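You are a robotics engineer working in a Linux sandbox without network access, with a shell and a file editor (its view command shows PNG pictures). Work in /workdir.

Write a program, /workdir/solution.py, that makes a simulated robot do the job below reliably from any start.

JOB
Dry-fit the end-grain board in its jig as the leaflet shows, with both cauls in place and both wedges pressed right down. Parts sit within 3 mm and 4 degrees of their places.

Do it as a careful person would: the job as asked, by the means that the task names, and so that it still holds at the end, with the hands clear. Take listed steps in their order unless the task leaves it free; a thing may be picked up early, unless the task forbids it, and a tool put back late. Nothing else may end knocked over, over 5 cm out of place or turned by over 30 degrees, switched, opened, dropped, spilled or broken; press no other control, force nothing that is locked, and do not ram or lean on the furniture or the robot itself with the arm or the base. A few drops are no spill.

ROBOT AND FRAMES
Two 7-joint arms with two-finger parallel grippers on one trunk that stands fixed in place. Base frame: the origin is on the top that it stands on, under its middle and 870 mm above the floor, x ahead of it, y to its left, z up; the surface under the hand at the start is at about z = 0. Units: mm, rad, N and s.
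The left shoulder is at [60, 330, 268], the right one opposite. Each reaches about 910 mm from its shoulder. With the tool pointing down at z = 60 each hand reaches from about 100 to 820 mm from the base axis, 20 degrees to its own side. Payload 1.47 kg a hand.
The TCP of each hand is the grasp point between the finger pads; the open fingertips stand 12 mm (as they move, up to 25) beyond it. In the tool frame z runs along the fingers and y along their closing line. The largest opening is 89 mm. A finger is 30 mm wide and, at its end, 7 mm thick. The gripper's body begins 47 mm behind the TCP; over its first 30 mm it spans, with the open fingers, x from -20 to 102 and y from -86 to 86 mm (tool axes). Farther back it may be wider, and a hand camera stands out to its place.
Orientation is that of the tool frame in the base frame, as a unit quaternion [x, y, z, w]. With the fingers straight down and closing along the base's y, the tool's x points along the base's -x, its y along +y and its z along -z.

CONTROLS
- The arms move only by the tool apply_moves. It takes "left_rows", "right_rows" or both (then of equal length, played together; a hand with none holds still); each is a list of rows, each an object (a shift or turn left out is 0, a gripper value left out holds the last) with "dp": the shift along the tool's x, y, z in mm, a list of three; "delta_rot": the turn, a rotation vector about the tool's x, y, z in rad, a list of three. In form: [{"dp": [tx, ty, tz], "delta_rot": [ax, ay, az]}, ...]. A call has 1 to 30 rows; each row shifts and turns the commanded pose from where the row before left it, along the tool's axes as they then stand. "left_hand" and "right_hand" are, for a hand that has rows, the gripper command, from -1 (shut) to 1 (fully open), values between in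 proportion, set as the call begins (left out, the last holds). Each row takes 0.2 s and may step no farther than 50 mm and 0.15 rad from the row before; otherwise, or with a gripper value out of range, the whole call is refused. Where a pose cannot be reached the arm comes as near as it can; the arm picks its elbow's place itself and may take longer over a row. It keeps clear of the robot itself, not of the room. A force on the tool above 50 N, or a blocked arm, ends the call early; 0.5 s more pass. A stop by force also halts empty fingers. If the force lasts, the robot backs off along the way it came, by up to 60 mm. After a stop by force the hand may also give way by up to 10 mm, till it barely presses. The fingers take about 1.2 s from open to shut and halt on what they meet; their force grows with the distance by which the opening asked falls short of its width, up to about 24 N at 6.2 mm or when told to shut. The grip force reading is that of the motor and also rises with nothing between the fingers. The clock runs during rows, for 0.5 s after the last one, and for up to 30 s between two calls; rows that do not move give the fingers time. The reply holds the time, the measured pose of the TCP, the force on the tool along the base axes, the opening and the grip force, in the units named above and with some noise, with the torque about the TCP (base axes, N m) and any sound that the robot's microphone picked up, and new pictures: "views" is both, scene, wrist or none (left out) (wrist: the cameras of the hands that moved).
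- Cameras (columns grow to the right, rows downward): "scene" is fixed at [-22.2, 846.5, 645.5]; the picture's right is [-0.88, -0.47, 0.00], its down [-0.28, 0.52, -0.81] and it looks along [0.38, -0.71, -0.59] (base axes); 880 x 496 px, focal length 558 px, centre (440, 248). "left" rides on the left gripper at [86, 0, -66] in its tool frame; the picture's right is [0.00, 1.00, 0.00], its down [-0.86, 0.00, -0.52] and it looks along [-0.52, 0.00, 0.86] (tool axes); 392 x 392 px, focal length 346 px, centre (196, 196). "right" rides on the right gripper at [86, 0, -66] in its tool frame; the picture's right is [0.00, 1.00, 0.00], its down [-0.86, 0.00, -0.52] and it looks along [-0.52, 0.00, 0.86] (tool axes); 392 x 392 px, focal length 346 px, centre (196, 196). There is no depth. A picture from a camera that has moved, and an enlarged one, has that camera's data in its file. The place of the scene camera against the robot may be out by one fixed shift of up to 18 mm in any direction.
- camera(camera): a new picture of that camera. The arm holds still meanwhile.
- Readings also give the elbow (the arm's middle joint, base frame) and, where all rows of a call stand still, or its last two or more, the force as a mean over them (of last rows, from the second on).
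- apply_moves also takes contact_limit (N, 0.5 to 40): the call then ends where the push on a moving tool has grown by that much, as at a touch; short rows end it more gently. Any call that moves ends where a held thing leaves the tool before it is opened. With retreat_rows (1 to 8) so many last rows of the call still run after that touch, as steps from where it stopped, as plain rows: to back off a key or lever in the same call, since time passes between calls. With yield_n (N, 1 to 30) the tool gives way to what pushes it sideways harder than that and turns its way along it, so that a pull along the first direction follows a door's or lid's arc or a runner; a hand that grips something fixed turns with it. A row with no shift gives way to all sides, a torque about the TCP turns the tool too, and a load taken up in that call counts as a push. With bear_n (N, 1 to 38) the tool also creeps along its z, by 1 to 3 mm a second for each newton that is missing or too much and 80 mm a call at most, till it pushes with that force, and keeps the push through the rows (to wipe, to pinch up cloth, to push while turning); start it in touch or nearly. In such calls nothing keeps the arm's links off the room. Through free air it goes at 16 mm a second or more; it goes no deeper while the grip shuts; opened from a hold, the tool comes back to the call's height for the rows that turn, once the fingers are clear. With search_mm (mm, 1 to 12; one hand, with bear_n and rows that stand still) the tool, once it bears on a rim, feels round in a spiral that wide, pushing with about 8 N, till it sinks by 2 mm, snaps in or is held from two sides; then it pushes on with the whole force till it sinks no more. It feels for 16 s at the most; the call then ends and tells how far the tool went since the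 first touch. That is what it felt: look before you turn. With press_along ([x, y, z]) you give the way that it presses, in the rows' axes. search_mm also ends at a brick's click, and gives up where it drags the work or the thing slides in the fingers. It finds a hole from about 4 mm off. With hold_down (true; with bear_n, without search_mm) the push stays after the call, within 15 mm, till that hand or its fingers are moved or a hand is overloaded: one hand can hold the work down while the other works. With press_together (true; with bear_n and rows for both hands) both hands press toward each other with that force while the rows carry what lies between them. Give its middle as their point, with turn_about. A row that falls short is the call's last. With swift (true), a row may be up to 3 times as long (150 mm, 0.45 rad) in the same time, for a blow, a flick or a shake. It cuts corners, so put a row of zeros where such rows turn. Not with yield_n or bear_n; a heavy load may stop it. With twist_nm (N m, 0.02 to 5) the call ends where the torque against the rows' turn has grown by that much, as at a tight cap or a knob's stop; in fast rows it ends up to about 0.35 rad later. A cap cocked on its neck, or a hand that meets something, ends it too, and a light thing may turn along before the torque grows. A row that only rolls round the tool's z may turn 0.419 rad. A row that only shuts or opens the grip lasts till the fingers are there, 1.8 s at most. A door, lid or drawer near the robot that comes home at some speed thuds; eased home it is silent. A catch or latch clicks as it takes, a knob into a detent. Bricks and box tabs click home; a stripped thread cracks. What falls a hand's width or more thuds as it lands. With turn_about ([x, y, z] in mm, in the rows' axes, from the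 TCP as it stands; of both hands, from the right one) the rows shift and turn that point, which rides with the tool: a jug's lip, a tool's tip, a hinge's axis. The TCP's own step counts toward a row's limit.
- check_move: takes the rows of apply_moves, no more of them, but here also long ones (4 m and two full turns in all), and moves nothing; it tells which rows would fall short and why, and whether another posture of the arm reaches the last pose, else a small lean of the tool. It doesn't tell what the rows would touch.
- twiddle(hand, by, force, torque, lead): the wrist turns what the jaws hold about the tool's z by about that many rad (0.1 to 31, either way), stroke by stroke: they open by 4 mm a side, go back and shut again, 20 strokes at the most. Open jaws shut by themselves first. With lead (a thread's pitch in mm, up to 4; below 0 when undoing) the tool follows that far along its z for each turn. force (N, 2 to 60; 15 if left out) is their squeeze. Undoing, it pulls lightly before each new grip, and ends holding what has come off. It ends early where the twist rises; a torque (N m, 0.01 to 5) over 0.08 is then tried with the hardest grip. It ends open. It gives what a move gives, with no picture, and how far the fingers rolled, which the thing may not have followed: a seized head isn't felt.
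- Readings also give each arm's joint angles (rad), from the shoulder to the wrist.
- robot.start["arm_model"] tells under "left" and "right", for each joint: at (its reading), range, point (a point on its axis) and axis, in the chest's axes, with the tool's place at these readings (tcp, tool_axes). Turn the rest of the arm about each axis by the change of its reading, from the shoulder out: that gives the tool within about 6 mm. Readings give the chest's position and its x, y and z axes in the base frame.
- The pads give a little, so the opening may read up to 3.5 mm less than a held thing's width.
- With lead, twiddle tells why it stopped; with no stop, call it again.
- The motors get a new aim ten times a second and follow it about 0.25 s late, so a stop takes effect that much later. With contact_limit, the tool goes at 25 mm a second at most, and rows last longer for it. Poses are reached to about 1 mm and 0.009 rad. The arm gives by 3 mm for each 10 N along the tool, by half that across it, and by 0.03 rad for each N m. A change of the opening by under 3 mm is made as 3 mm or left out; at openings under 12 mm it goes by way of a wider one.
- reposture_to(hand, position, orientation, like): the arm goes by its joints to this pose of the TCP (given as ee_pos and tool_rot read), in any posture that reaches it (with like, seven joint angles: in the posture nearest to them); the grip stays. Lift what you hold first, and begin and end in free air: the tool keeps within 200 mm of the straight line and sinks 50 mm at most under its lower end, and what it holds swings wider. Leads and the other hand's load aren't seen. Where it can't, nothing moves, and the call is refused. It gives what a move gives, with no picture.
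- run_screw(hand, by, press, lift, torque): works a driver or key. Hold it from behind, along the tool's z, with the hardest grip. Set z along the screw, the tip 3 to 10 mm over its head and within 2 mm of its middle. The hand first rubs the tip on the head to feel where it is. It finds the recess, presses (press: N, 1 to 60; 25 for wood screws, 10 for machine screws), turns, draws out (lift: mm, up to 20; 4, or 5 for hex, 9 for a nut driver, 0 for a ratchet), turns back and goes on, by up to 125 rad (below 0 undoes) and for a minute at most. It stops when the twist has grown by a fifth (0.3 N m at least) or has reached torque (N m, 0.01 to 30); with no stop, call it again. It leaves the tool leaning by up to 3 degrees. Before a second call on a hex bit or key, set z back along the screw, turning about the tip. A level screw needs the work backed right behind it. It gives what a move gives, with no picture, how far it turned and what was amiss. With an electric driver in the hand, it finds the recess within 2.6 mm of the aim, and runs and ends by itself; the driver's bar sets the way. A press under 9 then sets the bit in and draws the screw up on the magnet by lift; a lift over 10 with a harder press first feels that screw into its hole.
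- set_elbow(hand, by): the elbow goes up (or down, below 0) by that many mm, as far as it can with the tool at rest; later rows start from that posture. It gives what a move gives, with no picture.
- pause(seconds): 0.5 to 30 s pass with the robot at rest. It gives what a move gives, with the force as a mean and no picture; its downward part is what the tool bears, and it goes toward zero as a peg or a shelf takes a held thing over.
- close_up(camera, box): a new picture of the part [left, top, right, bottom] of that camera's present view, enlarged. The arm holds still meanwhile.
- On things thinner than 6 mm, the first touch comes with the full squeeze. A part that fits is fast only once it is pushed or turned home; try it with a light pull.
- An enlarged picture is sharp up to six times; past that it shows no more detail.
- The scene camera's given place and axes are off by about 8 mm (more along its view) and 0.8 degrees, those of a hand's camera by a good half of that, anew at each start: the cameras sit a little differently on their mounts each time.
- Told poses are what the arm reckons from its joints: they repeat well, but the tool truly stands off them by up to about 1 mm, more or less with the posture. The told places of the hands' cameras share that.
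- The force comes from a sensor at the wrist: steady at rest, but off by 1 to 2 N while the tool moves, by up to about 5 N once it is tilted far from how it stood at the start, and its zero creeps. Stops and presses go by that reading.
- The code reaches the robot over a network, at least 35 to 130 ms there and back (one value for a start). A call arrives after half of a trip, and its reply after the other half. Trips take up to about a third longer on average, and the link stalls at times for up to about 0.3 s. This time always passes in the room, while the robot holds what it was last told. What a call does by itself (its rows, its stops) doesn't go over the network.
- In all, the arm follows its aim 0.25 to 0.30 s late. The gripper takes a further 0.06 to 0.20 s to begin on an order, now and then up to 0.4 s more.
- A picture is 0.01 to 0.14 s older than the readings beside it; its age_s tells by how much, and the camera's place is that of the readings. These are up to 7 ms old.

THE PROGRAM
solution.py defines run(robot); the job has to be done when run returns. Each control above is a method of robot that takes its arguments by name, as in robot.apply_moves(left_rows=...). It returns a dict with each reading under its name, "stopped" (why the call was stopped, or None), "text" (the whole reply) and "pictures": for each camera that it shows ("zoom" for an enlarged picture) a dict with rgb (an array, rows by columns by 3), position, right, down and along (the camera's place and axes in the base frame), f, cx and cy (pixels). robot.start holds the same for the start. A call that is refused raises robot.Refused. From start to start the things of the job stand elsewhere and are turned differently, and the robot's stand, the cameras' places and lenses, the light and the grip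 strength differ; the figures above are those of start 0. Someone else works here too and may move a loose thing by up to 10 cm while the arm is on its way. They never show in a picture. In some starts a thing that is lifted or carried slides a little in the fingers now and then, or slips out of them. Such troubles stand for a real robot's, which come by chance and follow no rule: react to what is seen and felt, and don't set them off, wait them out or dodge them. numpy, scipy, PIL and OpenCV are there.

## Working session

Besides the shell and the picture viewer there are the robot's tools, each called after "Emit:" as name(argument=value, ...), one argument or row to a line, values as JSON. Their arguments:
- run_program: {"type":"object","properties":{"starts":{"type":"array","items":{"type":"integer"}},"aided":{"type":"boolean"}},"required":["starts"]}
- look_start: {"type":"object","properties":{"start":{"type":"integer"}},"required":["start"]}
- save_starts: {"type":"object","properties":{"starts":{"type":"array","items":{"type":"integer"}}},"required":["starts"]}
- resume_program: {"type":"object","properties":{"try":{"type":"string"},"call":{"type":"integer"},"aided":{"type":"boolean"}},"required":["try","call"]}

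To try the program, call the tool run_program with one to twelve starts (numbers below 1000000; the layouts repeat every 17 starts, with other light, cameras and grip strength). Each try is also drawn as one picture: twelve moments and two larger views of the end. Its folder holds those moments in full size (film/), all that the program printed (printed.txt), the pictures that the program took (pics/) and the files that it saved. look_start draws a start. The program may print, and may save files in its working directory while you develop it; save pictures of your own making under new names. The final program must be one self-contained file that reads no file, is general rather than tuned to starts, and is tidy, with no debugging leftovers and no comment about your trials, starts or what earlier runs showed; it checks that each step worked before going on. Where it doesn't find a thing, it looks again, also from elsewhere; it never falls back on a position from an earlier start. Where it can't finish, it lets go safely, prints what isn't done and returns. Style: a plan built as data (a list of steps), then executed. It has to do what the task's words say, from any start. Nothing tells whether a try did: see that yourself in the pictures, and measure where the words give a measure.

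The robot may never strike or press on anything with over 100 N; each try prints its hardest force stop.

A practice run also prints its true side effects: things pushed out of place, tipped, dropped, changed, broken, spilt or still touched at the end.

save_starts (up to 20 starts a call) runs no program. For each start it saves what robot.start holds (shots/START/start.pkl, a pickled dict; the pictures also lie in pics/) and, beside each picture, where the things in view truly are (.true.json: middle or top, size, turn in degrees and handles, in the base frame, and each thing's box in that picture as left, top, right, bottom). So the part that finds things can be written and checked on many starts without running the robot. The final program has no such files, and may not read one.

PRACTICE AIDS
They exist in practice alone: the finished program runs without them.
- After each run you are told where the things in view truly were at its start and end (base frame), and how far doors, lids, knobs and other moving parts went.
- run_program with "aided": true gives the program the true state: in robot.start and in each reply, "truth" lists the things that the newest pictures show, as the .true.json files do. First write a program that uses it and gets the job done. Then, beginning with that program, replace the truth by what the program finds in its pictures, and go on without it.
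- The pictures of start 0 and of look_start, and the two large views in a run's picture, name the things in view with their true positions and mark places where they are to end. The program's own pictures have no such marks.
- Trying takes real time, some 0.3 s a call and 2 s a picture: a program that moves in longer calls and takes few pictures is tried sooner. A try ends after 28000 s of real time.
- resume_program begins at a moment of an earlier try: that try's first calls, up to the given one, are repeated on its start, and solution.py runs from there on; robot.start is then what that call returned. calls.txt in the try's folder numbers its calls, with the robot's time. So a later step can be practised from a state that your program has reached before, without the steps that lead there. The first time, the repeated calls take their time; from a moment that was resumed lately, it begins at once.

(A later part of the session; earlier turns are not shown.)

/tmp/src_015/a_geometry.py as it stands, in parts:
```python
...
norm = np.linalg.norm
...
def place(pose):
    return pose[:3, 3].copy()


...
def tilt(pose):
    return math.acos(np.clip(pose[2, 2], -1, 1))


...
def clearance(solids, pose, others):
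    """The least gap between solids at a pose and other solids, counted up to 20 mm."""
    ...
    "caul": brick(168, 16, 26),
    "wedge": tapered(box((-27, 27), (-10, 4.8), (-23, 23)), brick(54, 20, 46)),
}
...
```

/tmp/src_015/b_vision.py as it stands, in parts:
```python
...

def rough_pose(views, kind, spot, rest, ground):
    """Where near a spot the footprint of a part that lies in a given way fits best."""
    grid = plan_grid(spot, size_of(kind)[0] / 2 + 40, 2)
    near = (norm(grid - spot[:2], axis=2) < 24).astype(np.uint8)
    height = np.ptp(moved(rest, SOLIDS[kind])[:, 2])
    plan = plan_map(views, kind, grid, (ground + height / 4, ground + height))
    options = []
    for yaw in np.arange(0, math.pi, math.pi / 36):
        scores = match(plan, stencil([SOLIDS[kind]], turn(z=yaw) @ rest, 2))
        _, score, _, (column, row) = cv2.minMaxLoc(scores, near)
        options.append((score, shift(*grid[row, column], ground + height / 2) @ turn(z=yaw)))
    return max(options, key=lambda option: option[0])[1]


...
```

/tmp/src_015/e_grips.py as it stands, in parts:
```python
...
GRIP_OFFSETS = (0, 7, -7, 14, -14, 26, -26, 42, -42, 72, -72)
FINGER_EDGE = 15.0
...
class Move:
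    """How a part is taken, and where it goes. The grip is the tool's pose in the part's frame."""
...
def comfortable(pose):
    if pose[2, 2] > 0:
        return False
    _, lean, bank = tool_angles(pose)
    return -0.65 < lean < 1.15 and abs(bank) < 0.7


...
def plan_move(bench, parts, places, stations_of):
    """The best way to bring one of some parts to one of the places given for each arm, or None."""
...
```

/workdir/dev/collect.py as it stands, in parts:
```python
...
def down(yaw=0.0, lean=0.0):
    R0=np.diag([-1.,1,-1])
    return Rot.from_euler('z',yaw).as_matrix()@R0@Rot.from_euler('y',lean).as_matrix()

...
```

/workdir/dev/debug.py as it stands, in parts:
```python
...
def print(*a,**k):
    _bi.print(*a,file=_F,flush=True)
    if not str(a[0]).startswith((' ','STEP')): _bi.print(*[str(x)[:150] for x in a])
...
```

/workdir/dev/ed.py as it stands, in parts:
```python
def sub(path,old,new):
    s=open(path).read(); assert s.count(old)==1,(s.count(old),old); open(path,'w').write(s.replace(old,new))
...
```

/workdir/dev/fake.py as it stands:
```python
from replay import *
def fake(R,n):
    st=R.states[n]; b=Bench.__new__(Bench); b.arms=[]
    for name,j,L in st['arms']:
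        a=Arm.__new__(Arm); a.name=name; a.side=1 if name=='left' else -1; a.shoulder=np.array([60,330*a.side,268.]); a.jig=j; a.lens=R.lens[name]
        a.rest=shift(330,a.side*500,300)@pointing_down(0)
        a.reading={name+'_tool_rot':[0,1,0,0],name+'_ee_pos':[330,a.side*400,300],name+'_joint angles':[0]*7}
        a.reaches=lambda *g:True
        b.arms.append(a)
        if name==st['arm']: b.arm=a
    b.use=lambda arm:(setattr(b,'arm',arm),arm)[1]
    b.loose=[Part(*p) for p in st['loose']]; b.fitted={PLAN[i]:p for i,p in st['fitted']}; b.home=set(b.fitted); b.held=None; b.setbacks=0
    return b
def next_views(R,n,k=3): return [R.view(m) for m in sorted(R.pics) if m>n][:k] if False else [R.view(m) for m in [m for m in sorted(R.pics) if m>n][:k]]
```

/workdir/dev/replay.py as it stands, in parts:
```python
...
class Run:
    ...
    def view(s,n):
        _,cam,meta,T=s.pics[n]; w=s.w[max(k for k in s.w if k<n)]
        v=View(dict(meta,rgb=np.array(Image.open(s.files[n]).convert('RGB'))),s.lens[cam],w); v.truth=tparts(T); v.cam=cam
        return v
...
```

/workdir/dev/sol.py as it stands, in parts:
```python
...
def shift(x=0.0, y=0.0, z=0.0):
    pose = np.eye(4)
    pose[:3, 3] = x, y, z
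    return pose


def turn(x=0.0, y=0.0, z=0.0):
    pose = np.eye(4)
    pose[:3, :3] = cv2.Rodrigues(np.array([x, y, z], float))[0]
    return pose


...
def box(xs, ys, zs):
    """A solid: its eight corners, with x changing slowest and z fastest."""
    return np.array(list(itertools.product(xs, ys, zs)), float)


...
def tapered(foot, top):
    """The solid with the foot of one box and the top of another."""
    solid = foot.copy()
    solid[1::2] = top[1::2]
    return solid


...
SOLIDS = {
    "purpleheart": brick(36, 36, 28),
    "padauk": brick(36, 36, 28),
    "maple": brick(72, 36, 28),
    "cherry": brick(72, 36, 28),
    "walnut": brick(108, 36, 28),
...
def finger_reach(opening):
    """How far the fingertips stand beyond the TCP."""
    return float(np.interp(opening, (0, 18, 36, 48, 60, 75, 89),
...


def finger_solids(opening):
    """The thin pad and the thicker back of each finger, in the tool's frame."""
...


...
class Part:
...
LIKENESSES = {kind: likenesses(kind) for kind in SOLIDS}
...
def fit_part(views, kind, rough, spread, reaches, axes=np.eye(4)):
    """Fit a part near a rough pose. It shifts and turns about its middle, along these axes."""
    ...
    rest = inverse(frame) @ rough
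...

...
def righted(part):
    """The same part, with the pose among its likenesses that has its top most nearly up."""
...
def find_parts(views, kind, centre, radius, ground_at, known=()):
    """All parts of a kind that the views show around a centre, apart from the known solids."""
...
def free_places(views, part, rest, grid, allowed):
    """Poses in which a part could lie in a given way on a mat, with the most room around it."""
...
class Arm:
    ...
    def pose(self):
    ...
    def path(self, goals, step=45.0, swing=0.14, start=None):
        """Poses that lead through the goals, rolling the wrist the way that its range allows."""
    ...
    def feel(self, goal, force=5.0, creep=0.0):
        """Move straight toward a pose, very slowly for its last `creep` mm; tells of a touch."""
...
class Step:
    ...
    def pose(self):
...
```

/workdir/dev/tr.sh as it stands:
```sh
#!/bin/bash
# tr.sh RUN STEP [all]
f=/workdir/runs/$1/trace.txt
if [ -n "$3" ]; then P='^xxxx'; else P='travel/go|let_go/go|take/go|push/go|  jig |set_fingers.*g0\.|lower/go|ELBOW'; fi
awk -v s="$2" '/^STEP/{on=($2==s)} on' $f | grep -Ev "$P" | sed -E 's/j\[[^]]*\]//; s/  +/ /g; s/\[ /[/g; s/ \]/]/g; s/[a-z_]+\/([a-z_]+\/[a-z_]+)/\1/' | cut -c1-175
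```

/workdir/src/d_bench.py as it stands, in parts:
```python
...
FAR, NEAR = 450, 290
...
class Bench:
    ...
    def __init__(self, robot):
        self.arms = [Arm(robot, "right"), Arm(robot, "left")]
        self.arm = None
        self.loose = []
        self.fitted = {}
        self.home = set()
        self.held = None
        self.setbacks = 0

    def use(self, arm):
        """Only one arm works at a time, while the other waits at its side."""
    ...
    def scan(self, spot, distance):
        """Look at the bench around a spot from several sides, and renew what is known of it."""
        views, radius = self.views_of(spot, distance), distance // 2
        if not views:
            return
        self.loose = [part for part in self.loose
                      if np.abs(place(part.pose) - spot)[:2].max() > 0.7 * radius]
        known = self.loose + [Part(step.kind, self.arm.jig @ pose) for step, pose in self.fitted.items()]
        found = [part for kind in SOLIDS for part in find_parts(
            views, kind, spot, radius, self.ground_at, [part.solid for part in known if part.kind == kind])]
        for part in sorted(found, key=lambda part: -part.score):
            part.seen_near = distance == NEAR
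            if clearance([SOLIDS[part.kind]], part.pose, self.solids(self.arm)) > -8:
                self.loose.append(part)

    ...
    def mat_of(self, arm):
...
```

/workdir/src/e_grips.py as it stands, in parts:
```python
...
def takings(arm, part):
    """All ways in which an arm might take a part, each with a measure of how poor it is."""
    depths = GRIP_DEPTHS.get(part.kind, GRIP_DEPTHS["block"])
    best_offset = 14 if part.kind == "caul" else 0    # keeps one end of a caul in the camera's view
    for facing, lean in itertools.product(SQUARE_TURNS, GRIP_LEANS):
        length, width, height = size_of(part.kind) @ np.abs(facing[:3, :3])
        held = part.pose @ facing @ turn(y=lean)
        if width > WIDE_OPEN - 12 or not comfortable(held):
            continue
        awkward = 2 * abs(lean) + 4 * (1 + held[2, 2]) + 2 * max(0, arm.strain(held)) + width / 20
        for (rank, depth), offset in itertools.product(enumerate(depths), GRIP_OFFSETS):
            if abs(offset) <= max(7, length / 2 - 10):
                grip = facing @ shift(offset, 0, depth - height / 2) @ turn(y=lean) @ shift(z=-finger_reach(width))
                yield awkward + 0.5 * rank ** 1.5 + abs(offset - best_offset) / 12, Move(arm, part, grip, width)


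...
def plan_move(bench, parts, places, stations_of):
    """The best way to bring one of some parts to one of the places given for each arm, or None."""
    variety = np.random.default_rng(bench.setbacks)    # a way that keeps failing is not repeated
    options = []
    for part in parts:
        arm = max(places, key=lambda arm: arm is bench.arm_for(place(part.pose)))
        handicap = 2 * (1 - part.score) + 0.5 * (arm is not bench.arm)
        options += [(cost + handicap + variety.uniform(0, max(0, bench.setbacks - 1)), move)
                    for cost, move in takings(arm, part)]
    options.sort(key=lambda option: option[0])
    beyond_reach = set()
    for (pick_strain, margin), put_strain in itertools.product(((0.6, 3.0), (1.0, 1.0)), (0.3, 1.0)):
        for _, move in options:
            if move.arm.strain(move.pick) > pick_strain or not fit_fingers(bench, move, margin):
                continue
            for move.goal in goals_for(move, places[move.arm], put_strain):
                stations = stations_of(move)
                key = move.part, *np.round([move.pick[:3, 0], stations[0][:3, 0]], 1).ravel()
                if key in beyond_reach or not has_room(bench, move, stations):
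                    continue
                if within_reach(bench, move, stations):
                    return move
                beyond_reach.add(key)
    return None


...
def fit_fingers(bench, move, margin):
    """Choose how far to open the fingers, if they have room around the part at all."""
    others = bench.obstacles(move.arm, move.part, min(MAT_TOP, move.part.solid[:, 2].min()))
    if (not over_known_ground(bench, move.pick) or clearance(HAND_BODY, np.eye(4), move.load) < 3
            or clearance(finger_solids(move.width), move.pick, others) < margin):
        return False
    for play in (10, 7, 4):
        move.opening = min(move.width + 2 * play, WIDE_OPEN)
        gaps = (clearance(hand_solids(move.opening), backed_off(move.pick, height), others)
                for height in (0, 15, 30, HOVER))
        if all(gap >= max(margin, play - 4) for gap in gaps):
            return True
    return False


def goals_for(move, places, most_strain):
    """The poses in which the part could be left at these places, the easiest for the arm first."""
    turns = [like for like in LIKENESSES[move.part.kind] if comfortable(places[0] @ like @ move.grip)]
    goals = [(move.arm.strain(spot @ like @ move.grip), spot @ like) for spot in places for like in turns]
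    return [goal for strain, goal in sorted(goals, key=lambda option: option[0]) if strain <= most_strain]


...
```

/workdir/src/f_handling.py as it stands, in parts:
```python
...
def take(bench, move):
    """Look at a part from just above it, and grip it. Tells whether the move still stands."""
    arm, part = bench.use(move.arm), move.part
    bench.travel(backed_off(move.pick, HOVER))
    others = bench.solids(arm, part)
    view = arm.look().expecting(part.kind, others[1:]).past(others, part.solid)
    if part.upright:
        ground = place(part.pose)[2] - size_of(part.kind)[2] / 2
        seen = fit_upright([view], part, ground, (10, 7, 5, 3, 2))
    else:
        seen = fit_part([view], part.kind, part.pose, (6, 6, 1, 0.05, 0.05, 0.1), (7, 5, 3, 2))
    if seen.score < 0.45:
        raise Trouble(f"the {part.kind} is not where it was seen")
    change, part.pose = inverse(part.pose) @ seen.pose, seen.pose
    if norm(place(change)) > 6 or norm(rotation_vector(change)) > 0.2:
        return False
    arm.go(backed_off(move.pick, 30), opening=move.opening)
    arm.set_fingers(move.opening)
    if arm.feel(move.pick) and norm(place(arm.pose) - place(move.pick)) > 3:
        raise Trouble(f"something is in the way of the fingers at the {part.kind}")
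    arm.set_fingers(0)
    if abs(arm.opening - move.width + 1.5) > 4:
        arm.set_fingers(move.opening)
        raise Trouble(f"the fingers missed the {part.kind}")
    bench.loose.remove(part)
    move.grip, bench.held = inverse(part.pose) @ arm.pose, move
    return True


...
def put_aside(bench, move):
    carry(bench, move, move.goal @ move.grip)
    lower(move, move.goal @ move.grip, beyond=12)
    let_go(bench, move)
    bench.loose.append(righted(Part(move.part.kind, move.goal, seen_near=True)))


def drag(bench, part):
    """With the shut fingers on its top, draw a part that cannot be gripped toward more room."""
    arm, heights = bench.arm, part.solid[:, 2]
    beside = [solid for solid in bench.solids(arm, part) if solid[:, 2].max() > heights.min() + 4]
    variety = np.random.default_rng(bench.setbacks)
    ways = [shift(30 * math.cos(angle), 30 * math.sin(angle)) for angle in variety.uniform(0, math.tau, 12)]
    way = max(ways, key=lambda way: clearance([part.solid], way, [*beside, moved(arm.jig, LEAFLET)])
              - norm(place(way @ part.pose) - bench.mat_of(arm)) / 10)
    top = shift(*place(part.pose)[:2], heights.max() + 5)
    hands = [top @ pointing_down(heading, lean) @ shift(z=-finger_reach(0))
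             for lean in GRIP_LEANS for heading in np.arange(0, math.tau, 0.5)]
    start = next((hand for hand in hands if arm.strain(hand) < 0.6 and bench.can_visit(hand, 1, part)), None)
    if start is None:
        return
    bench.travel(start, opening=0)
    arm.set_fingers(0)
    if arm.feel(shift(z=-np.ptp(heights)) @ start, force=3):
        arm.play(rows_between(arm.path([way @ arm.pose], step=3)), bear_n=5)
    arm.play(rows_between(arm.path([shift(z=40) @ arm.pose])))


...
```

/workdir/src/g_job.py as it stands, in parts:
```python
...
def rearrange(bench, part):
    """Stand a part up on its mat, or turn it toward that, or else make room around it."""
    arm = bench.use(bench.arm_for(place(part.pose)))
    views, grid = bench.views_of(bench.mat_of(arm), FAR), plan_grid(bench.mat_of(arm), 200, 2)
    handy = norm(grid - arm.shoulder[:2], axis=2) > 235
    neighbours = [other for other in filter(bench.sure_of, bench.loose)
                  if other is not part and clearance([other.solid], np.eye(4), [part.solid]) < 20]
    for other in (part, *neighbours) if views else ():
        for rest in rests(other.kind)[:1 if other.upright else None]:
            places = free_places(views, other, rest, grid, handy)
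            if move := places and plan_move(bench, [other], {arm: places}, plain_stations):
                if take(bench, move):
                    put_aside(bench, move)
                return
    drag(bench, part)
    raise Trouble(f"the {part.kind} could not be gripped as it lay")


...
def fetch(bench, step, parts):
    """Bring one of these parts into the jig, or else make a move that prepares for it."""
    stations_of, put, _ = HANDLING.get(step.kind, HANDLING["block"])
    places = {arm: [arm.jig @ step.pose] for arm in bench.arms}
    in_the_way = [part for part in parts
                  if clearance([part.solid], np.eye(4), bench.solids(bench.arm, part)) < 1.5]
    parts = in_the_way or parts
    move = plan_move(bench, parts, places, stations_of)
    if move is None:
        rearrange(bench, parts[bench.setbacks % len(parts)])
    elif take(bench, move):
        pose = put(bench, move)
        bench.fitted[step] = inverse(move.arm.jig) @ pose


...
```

```bash
cd /workdir
dev/tr.sh 015_start15 16 | grep -Ev "^ \.[0-9]+ t.*(carry|views_of)|review:|check" | head -30; for s in 35 36 37 38 39 41 42 45 46 47 50 51; do echo == $s; grep -E "^      wedg|take: wedg" runs/016_start$s/trace.txt | grep -v " t0 s" | sed -E 's/  +/ /g' | awk -F'err' '{split($2,a,/[][ ]+/); if (a[2]*a[2]+a[3]*a[3]<200) print $1}' | cut -c1-120 | head -5; done
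```

```text
STEP 16 wedge call 450 t687
 plan cpu 0.3 None
 plan cpu 0.0 right wedg [335.7 -374.5 18.9] y-89.6 t74 s0.96 grip [0. -17.3 11.] w54/74 pick [0.3 -13.8 -0.4] put [379.8 -275.2 32.] [60. 60.2 -0.]
 @463 take: wedg [335.9 -373.9 18.7] y-89.7 t74 s0.99 | true [326.0, -148.0, 43.0] y-90.0 t0 err [9.9 -225.9 -24.3]
 .466 t704 take/feel r n7 [341.3 -373.8 38.4] F[-0.1 0.2 -0.1] w73.9 g0.2 
 .467 t706 take/set_fingers r n1 [341.1 -373.7 38.4] F[-0.3 0.1 0.2] w54.0 g27.3 
 .470 t715 lower/feel r n30 [371. -290.4 43.1] F[-0.1 0.8 0.8] w54.0 g27.4 row 21 (right hand): TOUCH 
STEP 16 wedge call 472 t718
 plan cpu 0.0 right wedg [379.8 -275.2 32.] y-30.0 t0 s1.00 grip [0. 0. 32.] w20/40 pick [-30. 0. -0.] put [211.4 -31.3 43.1] [89.8 0. -0.]
 @477 take: wedg [379.4 -274.8 32.] y-29.8 t0 s0.97 | true [326.0, -148.0, 43.0] y-90.0 t0 err [53.4 -126.8 -11.]
 .480 t731 take/feel r n8 [379.8 -274.9 63.8] F[-0.1 0.4 0.] w40.0 g0.0 
 .481 t732 take/set_fingers r n1 [379.8 -275. 63.6] F[-0.2 0.3 0.] w19.6 g27.8 
 @483 look_in_hand: wedg [207.7 -31.5 101.4] y90.4 t0 s0.92 | true [326.0, -148.0, 43.0] y-90.0 t0 err [-118.3 116.5 58.4]
 .485 t740 lower/feel r n10 [210.8 -31.8 105.2] F[-0.3 0.4 -0.2] w19.6 g27.8 
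 .486 t746 put_wedge/feel r n26 [211.7 -31.5 77.8] F[3.2 0.6 1.2] w19.6 g28.0 
 @491 inspect: wedg [210.2 -31. 43.9] y89.7 t2 s0.95 | true [326.0, -148.0, 43.0] y-90.0 t0 err [-115.8 117. 0.9]
 .493 t753 settle_wedge/set_fingers r n1 [209.5 -31.6 104.5] F[-0.3 0.5 0.] w0.0 g22.8 
 .494 t757 settle_wedge/feel r n18 [210.3 -31.2 90.3] F[0. 0.3 0.2] w0.0 g22.9 row 17 (right hand): TOUCH 
 .495 t760 advance/settle_wedge r n15 [211.2 -29. 90.] F[-6.8 -10.6 36.1] w0.0 g21.7 
 .496 t761 advance/settle_wedge r n2 [209.8 -31.7 97.1] F[-0.3 0.4 -0.1] w0.0 g22.4 
 .497 t764 settle_wedge/feel r n12 [210.3 -30.9 90.3] F[-0.1 0.4 0.2] w0.0 g22.8 row 11 (right hand): TOUCH 
== 35
== 36
 wedg [ 284.6 -189.2 29.4] y-20.0 t18 s0.90 | true [283.0, -190.0, 30.0] y68.0 t19 
 @719 take: wedg [ 283.2 -190.2 29.2] y-19.9 t18 s0.69 | true [283.0, -190.0, 30.0] y68.0 t19 
== 37
== 38
== 39
 wedg [ 38.9 -173.7 10. ] y115.4 t89 s0.86 | true [38.0, -173.0, 10.0] y-155.0 t90 
 @1379 take: wedg [ 38.1 -172.9 9. ] y115.0 t89 s0.99 | true [38.0, -173.0, 10.0] y-155.0 t90 
== 41
 wedg [ 226. -140.1 17.9] y-90.5 t84 s0.89 | true [226.0, -140.0, 20.0] y76.0 t84 
 @756 take: wedg [ 226.3 -140.8 17.9] y-89.3 t84 s0.99 | true [226.0, -140.0, 20.0] y76.0 t84 
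 @780 take: wedg [ 374.5 -224. 35.4] y162.6 t90 s0.97 | true [375.0, -224.0, 36.0] y90.0 t90 
== 42
 wedg [ 278.4 -322.5 17. ] y105.1 t99 s0.70 | true [278.0, -321.0, 16.0] y-167.0 t82 
 wedg [ 278.9 -321.3 15.2] y102.0 t85 s0.97 | true [278.0, -321.0, 16.0] y-167.0 t82 
 @832 take: wedg [ 277.9 -320.4 15.5] y103.3 t84 s0.96 | true [278.0, -321.0, 16.0] y-167.0 t82 
 @857 take: wedg [ 371.7 -540.3 35.8] y-59.0 t90 s0.98 | true [371.0, -541.0, 36.0] y-91.0 t90 
== 45
 wedg [ 280.8 -201.9 25.1] y-34.9 t69 s0.96 | true [281.0, -202.0, 25.0] y55.0 t71 
 wedg [ 280.8 -201.9 25.1] y-34.9 t69 s0.96 | true [281.0, -202.0, 25.0] y55.0 t71 
 wedg [ 280.8 -201.9 25.1] y-34.9 t69 s0.96 | true [281.0, -202.0, 25.0] y55.0 t71 
 wedg [ 281.2 -201.3 24.8] y-35.5 t71 s0.88 | true [281.0, -202.0, 25.0] y55.0 t71 
 @730 take: wedg [ 280. -203.5 25.3] y-34.9 t71 s0.96 | true [281.0, -202.0, 25.0] y55.0 t71 
== 46
 wedg [217. -92.5 18.8] y-179.9 t56 s0.93 | true [217.0, -93.0, 18.0] y90.0 t47 
 @689 take: wedg [217.3 -93.6 19.6] y180.0 t58 s0.96 | true [217.0, -93.0, 18.0] y90.0 t47 
== 47
 wedg [ 323.8 -165.5 14.2] y128.4 t96 s0.95 | true [323.0, -164.0, 16.0] y39.0 t82 
 @779 take: wedg [ 323. -164. 14.8] y127.6 t97 s0.83 | true [323.0, -164.0, 16.0] y39.0 t82 
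 @804 take: wedg [ 364.5 -330.7 35.5] y-139.2 t90 s0.60 | true [364.0, -330.0, 36.0] y-60.0 t90 
 wedg [ 234.8 -141.2 14.9] y92.9 t87 s0.97 | true [235.0, -140.0, 16.0] y-178.0 t82 
 @1270 take: wedg [ 234.6 -140.9 15. ] y91.7 t84 s0.98 | true [235.0, -140.0, 16.0] y-178.0 t82 
== 50
== 51
 wedg [ 318.8 -107.4 11.4] y7.5 t92 s0.81 | true [319.0, -108.0, 14.0] y-88.0 t65 
 @849 take: wedg [ 318.6 -109.1 11.6] y6.8 t90 s0.31 | true [319.0, -108.0, 14.0] y-88.0 t65 
 wedg [ 318.8 -108. 13. ] y-172.4 t67 s0.91 | true [319.0, -108.0, 14.0] y-88.0 t65 
 @864 take: wedg [ 318.4 -106.8 14. ] y-172.3 t67 s0.98 | true [319.0, -108.0, 14.0] y-88.0 t65 
 wedg [ 318.4 -106.8 14. ] y-172.3 t67 s1.00 | true [322.0, -102.0, 13.0] y-90.0 t66 
```

```bash
cd /workdir; cat > dev/t18.py <<'E'
from replay import *
V=[]
for d in sorted(glob.glob('runs/01[56]_start*')):
    R=Run(d)
    for n,xyz,yaw,t,s in re.findall(r'@(\d+) take: wedg \[(.*?)\] y(\S+) t(\S+) s([\d.]+)',R.txt):
        if t!='0' or float(s)<0.8: continue
        V.append((R.view(int(n)),shift(*np.array(xyz.split(),float))@turn(z=math.radians(float(yaw)))))
print(len(V))
for foot,top in ((4.8,10),(4.2,10),(3.5,10),(2.8,10),(3.9,10.4),(3.2,9.7)):
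    SOLIDS['wedge']=tapered(box((-27,27),(-10,foot),(-23,23)),box((-27,27),(-10,top),(-23,23)))
    S=np.array([[fit_part([v],'wedge',pose@turn(z=y),(10,10,0,0,0,.25),(10,7,5,3,2)).score for y in (0,math.pi)] for v,pose in V])
    print(foot,top,S[:,0].mean().round(3),np.percentile(S[:,0]-S[:,1],[0,10,50]))
E
export OMP_NUM_THREADS=1 OPENBLAS_NUM_THREADS=1; python3 dev/t18.py; grep -h -A12 '"name": ".*wedge' shots/0/pics/*scene*.true.json | tr -d ' \n' | cut -c1-500
```

```text
51
4.8 10 0.947 [0.14 0.2  0.26]
4.2 10 0.959 [0.16 0.23 0.29]
3.5 10 0.96 [0.17 0.25 0.31]
2.8 10 0.949 [0.17 0.25 0.31]
3.9 10.4 0.957 [0.17 0.25 0.31]
3.2 9.7 0.949 [0.16 0.23 0.3 ]
{"time_s":0.0,"things":[{"name":"purpleheartend-grainblock","centre":[427.0,372.0,23.0],"size":[36.0,36.0,28.0],"yaw":92.0,"tilt":0,"foot_top_z":[9.0,37.0],"box":[324,304,357,337]},{"name":"walnutend-grainblock","centre":[428.0,468.0,23.0],"size":[108.0,36.0,28.0],"yaw":111.0,"tilt":0,"foot_top_z":[9.0,37.0],"box":[273,328,324,398]},{"name":"purpleheartend-grainblock","centre":[270.0,-117.0,23.0],"size":[36.0,36.0,28.0],"yaw":-49.0,"tilt":0,"foot_top_z":[9.0,37.0],"box":[532,192,540,206]},{"name
```

```bash
cd /workdir; grep -E "caul.*true \[[0-9.-]+, [0-9.-]+, 9[0-9]\.0\] y\S+ t90" runs/016_start*/trace.txt | sed -E 's/  +/ /g' | cut -c1-190 | head -20; for s in 37 39 51; do echo == $s; for st in 13 14; do dev/tr.sh 016_start$s $st | grep -E "plan cpu.*(right|left)|Looking" | sed -E 's/plan cpu [0-9.]+ //' | cut -c1-150| head -22; done; done
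```

```text
runs/016_start38/trace.txt: @600 take: caul [ 381.1 -428.9 92.1] y-164.2 t91 s0.92 | true [383.0, -429.0, 93.0] y107.0 t90 err [-1.9 0.1 -0.9]
runs/016_start38/trace.txt: @613 take: caul [ 379.4 -429.9 91.3] y-165.9 t91 s0.96 | true [383.0, -429.0, 93.0] y107.0 t90 err [-3.6 -0.9 -1.7]
runs/016_start41/trace.txt: @555 take: caul [ 398.9 -223.9 92.6] y-35.6 t90 s0.98 | true [398.0, -223.0, 93.0] y-122.0 t90 err [ 0.9 -0.9 -0.4]
runs/016_start42/trace.txt: @734 take: caul [ 372.2 -372.1 92.2] y37.7 t89 s0.96 | true [373.0, -371.0, 93.0] y80.0 t90 err [-0.8 -1.1 -0.8]
runs/016_start51/trace.txt: @750 take: caul [ 389.8 -172.6 93.1] y65.8 t90 s0.72 | true [389.0, -175.0, 93.0] y32.0 t90 err [0.8 2.4 0.1]
== 37
 right caul [417.1 -391.6 22.] y91.9 t0 s0.95 grip [-14. 0. 28.] w16/36 pick [-88.1 -0. -0.] put [325.7 -180.3 33.] [-0.2 -0. -0.]
Looking again: FIXTURE 13
Looking again: the caul could not be gripped as it lay
 right caul [362.1 -394.3 22.] y92.0 t0 s0.95 grip [14. 0. 30.] w16/36 pick [92. 0. -0.] put [327. -180. 33.] [-0.2 0. -0.]
 right caul [333.4 -507.4 22.] y-0.0 t0 s1.00 grip [14. 0. 28.] w16/36 pick [-0. 0. -0.] put [228.3 -81.4 33.] [89.8 0. -0.]
Looking again: FIXTURE 14
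 left caul [234.9 -79.4 60.6] y-5.3 t4 s0.93 grip [14. 0. 28.] w16/36 pick [-5.3 4.1 0.1] put [230.1 -81.6 33.] [-89.9 0. -0.]
== 39
 right caul [425. -405.2 22.] y90.1 t0 s0.91 grip [-14. 0. 28.] w16/36 pick [-89.9 -0. -0.] put [326.8 -179.8 33.] [0.1 -0. -0.]
Looking again: FIXTURE 13
Looking again: the caul could not be gripped as it lay
 right caul [337.2 -519.4 22.] y-0.0 t0 s1.00 grip [6.6 0. 26.9] w16/24 pick [-0. 17.2 -0.] put [327.7 -179.9 33.] [0.1 17.2 -0.]
 right caul [369.8 -405.3 22.] y90.1 t0 s0.90 grip [-14. 0. 28.] w16/36 pick [-89.9 -0. -0.] put [229. -82.8 33.] [90.1 -0. -0.]
Looking again: FIXTURE 14
 right caul [253.8 -119.6 61.] y29.4 t0 s0.92 grip [14. 0. 28.] w16/36 pick [29.4 0. -0.] put [229. -82.8 33.] [90.1 0. -0.]
== 51
 right caul [369.8 -255.5 22.] y89.5 t0 s0.93 grip [14. 0. 28.] w16/36 pick [89.5 0. -0.] put [326.6 -30.1 32.9] [-0.2 0. -0.]
Looking again: stopped in row 5 (right hand): the held thing left the tool; the commanded pose is now the measured one
 right caul [349.9 -255.3 20.2] y-83.8 t81 s0.97 grip [14. -22.8 0.] w26/46 pick [-83.8 1.2 9.1] put [337.4 -147.6 17.] [0. 0. -0.]
 right caul [425.8 -279.1 22.] y90.1 t0 s0.91 grip [14. 0. 28.] w16/36 pick [90.1 0. -0.] put [326.6 -30.1 32.9] [-0.2 0. -0.]
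 right caul [337.4 -147.6 17.] y0.0 t90 s1.00 grip [42. 22.8 0.] w26/46 pick [0. 0. -0.] put [329.9 -229.7 17.] [-90. -0. 0.]
 right caul [329.9 -229.7 17.] y-90.0 t90 s1.00 grip [42. -22.8 0.] w26/46 pick [-90. -0. -0.] put [329.9 -233.7 17.] [-90. 0. -0.]
Looking again: the caul is not where it was seen
 right caul [319.7 -229.1 18.1] y-90.5 t88 s0.97 grip [42. -22.8 0.] w26/46 pick [-90.4 1.1 2.4] put [329.9 -145.7 17.] [0. 0. -0.]
Looking again: something is in the way of the fingers at the caul
 right caul [319.3 -229.4 17.4] y-90.4 t88 s0.95 grip [42. -22.8 0.] w26/46 pick [-90.4 0.9 2.] put [329.9 -147.7 17.] [0. 0. -0.]
Looking again: something is in the way of the fingers at the caul
 right caul [319.4 -229.3 17.3] y-90.4 t88 s0.96 grip [42. -22.8 0.] w26/46 pick [-90.3 1. 2.1] put [329.9 -145.7 17.] [0. 0. -0.]
Looking again: something is in the way of the fingers at the caul
 right caul [319.4 -229.4 17.2] y-90.6 t88 s0.96 grip [42. -22.8 0.] w26/46 pick [-90.6 0.7 2.4] put [329.9 -147.7 17.] [0. 0. -0.]
Looking again: something is in the way of the fingers at the caul
 right caul [319.6 -229.3 17.7] y-90.3 t88 s0.96 grip [42. -22.8 0.] w26/46 pick [-90.3 1. 2.] put [329.9 -147.7 17.] [0. 0. -0.]
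Looking again: stopped in row 9 (right hand): the held thing left the tool; the commanded pose is now the measured one
 right caul [388.4 -179.1 18.7] y89.3 t90 s0.95 grip [-26.3 -21.5 -0.] w26/34 pick [-90.8 -31. -0.1] put [385.9 -173.7 93.] [-30. 60.2 -0.]
 right caul [385.9 -173.7 93.] y60.0 t90 s1.00 grip [-12.4 0. -24.7] w16/36 pick [60. 60.2 -0.] put [333.9 -147.7 22.] [0. -29.8 -0.]
 right caul [333.9 -147.7 22.] y180.0 t0 s1.00 grip [-14. 0. 30.] w16/36 pick [0. 0. 0.] put [229.5 68.1 32.9] [89.8 -0. -0.]
```

```bash
cd /workdir; cp -r src /tmp/src_016; python3 - <<'E'
import sys; sys.path.insert(0,'/workdir/dev')
from ed import sub
sub('src/a_geometry.py','(-10, 4.8)','(-10, 3.7)')
sub('src/d_bench.py','        self.setbacks = 0\n','        self.setbacks = 0\n        self.variety = np.random.default_rng(0)    # so that a way that keeps failing is not repeated\n')
sub('src/e_grips.py','''    variety = np.random.default_rng(bench.setbacks)    # a way that keeps failing is not repeated
''','')
sub('src/e_grips.py','handicap + variety.uniform','handicap + bench.variety.uniform')
sub('src/e_grips.py','''        for (rank, depth), offset in itertools.product(enumerate(depths), GRIP_OFFSETS):
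            if abs(offset) <= max(7, length / 2 - 10):
                grip = facing @ shift(offset, 0, depth - height / 2) @ turn(y=lean) @ shift(z=-finger_reach(width))
                yield awkward + 0.5 * rank ** 1.5 + abs(offset - best_offset) / 12, Move(arm, part, grip, width)
''','''        deepest = height - 3.5 - FINGER_EDGE * math.sin(abs(lean))
        for (rank, depth), offset in itertools.product(enumerate(depths), GRIP_OFFSETS):
            if abs(offset) <= max(7, length / 2 - 10):
                tips = facing @ shift(offset, 0, min(depth, deepest) - height / 2) @ turn(y=lean)
                cost = awkward + 0.5 * rank ** 1.5 + abs(offset - best_offset) / 12
                yield cost, Move(arm, part, tips @ shift(z=-finger_reach(width)), width)
''')
sub('src/e_grips.py','    for play in (10, 7, 4):','    for play in (10, 7, 4)[bench.setbacks // 2 % 3:]:')
sub('src/e_grips.py','''    """The poses in which the part could be left at these places, the easiest for the arm first."""
    turns = [like for like in LIKENESSES[move.part.kind] if comfortable(places[0] @ like @ move.grip)]
    goals = [(move.arm.strain(spot @ like @ move.grip), spot @ like) for spot in places for like in turns]
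    return [goal for strain, goal in sorted(goals, key=lambda option: option[0]) if strain <= most_strain]
''','''    """The poses in which the part could be left at each of these places, the easiest first."""
    def strain(goal):
        return move.arm.strain(goal @ move.grip)

    turns = [like for like in LIKENESSES[move.part.kind] if comfortable(places[0] @ like @ move.grip)]
    return [goal for spot in places for goal in sorted((spot @ like for like in turns), key=strain)
            if strain(goal) <= most_strain]
''')
sub('src/f_handling.py','''    if arm.feel(move.pick) and norm(place(arm.pose) - place(move.pick)) > 3:
        raise''','''    halted = arm.feel(move.pick) and norm(place(arm.pose) - place(move.pick)) > 3
    if halted and clearance(finger_solids(0), arm.pose, [part.solid]) > -5:
        raise''')
sub('src/f_handling.py','''    bench.loose.append(righted(Part(move.part.kind, move.goal, seen_near=True)))
''','''    bench.loose.append(righted(Part(move.part.kind, move.goal, seen_near=True)))
    if bench.loose[-1].upright:
        bench.scan(place(move.goal), NEAR)
''')
sub('src/f_handling.py','''    variety = np.random.default_rng(bench.setbacks)
    ways = [shift(30 * math.cos(angle), 30 * math.sin(angle)) for angle in variety.uniform(0, math.tau, 12)]
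''','''    ways = [shift(*turn(z=angle)[:3, 0] * 30) for angle in bench.variety.uniform(0, math.tau, 12)]
''')
sub('src/g_job.py','''            places = free_places(views, other, rest, grid, handy)
''','''            places = free_places(views, other, rest, grid, handy)
            bench.variety.shuffle(places)
''')
sub('src/g_job.py','''    move = plan_move(bench, parts, places, stations_of)
''','''    # Which face of a wedge slopes can only be told while it stands.
    ready = [part for part in parts if part.upright or part.kind != "wedge"]
    move = plan_move(bench, ready, places, stations_of)
''')
E
./build.sh debug awkward; export OMP_NUM_THREADS=1 OPENBLAS_NUM_THREADS=1; python3 dev/t16.py 2>&1 | grep -v places; cat > dev/t19.py <<'E'
from fake import *
for d,n in (('38',600),('41',555),('42',734),('51',750)):
    R=Run('runs/016_start'+d); m=max(k for k in R.states if k<n); b=fake(R,m); views=next_views(R,m)
    print(d,[(place(p.pose),round(tilt(p.pose),2),round(p.score,2)) for p in find_parts(views,'caul',b.mat_of(b.arm),225,b.ground_at)],[place(q.pose) for q in views[0].truth if q.kind=='caul'])
E
python3 dev/t19.py
```

```text
[ WARN:0@3.857] global loadsave.cpp:1063 imwrite_ Unsupported depth image for selected encoder is fallbacked to CV_8U.
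35 [('wedg', array([ 291., -447.])), ('caul', array([ 368., -393.])), ('cher', array([ 207., -395.])), ('caul', array([ 423., -391.])), ('wedg', array([ 308., -301.])), ('purp', array([ 212., -468.])), ('purp', array([ 180., -266.])), ('waln', array([ 257., -614.])), ('waln', array([ 384., -613.])), ('mapl', array([ 452., -577.])), ('pada', array([ 327., -494.]))] [309.46 -98.21  20.06]
   {'pstrain': 72, 'noturn': 156, 'fingers': 12}
   {'pstrain': 72, 'fingers': 134, 'room': 284, 'ok': 510, 'ground': 56, 'strain': 62}
50 [('waln', array([ 384., -512.])), ('waln', array([ 259., -514.])), ('mapl', array([ 474., -504.])), ('wedg', array([ 321., -408.])), ('wedg', array([ 219., -281.])), ('caul', array([ 338., -201.]))] [310.45   1.24  20.03]
   {'pstrain': 8, 'noturn': 180}
   {'pstrain': 8, 'fingers': 12, 'noturn': 132, 'ok': 216, 'ground': 468, 'strain': 180}
   {'pstrain': 8, 'fingers': 12, 'ok': 1004, 'room': 296, 'strain': 44}
38 [(array([ 326.36, -127.48,   36.5 ]), 0.04, 0.84), (array([ 382.31, -427.96,   90.76]), 1.56, 0.75)] [array([ 383., -429.,   93.]), array([ 326., -130.,   33.])]
41 [(array([328.26, -80.58,  38.12]), 0.04, 0.87)] [array([327., -81.,  33.]), array([ 398., -223.,   93.])]
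42 [(array([ 328.35, -230.14,   36.38]), 0.07, 0.85)] [array([ 327., -230.,   33.]), array([ 373., -371.,   93.])]
51 [(array([327.  , -30.17,  34.4 ]), 0.09, 0.82)] [array([ 389., -175.,   93.]), array([326., -31.,  33.])]
```

```bash
cd /workdir; python3 - <<'E'
import sys; sys.path.insert(0,'/workdir/dev')
from ed import sub
sub('src/b_vision.py','''def rough_pose(views''','''def fit_lying(views, part):
    """Fit a part that does not stand upright, about as it is known to lie."""
    return fit_part(views, part.kind, part.pose, (6, 6, 1, 0.05, 0.05, 0.1), (7, 5, 3, 2))


def rough_pose(views''')
sub('src/f_handling.py','''fit_part([view], part.kind, part.pose, (6, 6, 1, 0.05, 0.05, 0.1), (7, 5, 3, 2))''','fit_lying([view], part)')
sub('src/d_bench.py','''        self.loose = [part for part in self.loose
                      if np.abs(place(part.pose) - spot)[:2].max() > 0.7 * radius]
        known = self.loose + [Part(step.kind, self.arm.jig @ pose) for step, pose in self.fitted.items()]
        found = [part for kind in SOLIDS for part in find_parts(
            views, kind, spot, radius, self.ground_at, [part.solid for part in known if part.kind == kind])]
''','''        stale = [part for part in self.loose if np.abs(place(part.pose) - spot)[:2].max() < 0.7 * radius]
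        self.loose = [part for part in self.loose if part not in stale]
        known = self.loose + [Part(step.kind, self.arm.jig @ pose) for step, pose in self.fitted.items()]
        lying = (fit_lying(views, part) for part in stale if not part.upright)
        found = [part for part in lying if part.score > 0.7]
        for kind in SOLIDS:
            alike = [part.solid for part in known if part.kind == kind]
            found += find_parts(views, kind, spot, radius, self.ground_at, alike)
''')
E
./build.sh debug awkward
```

```text
(no output)
```

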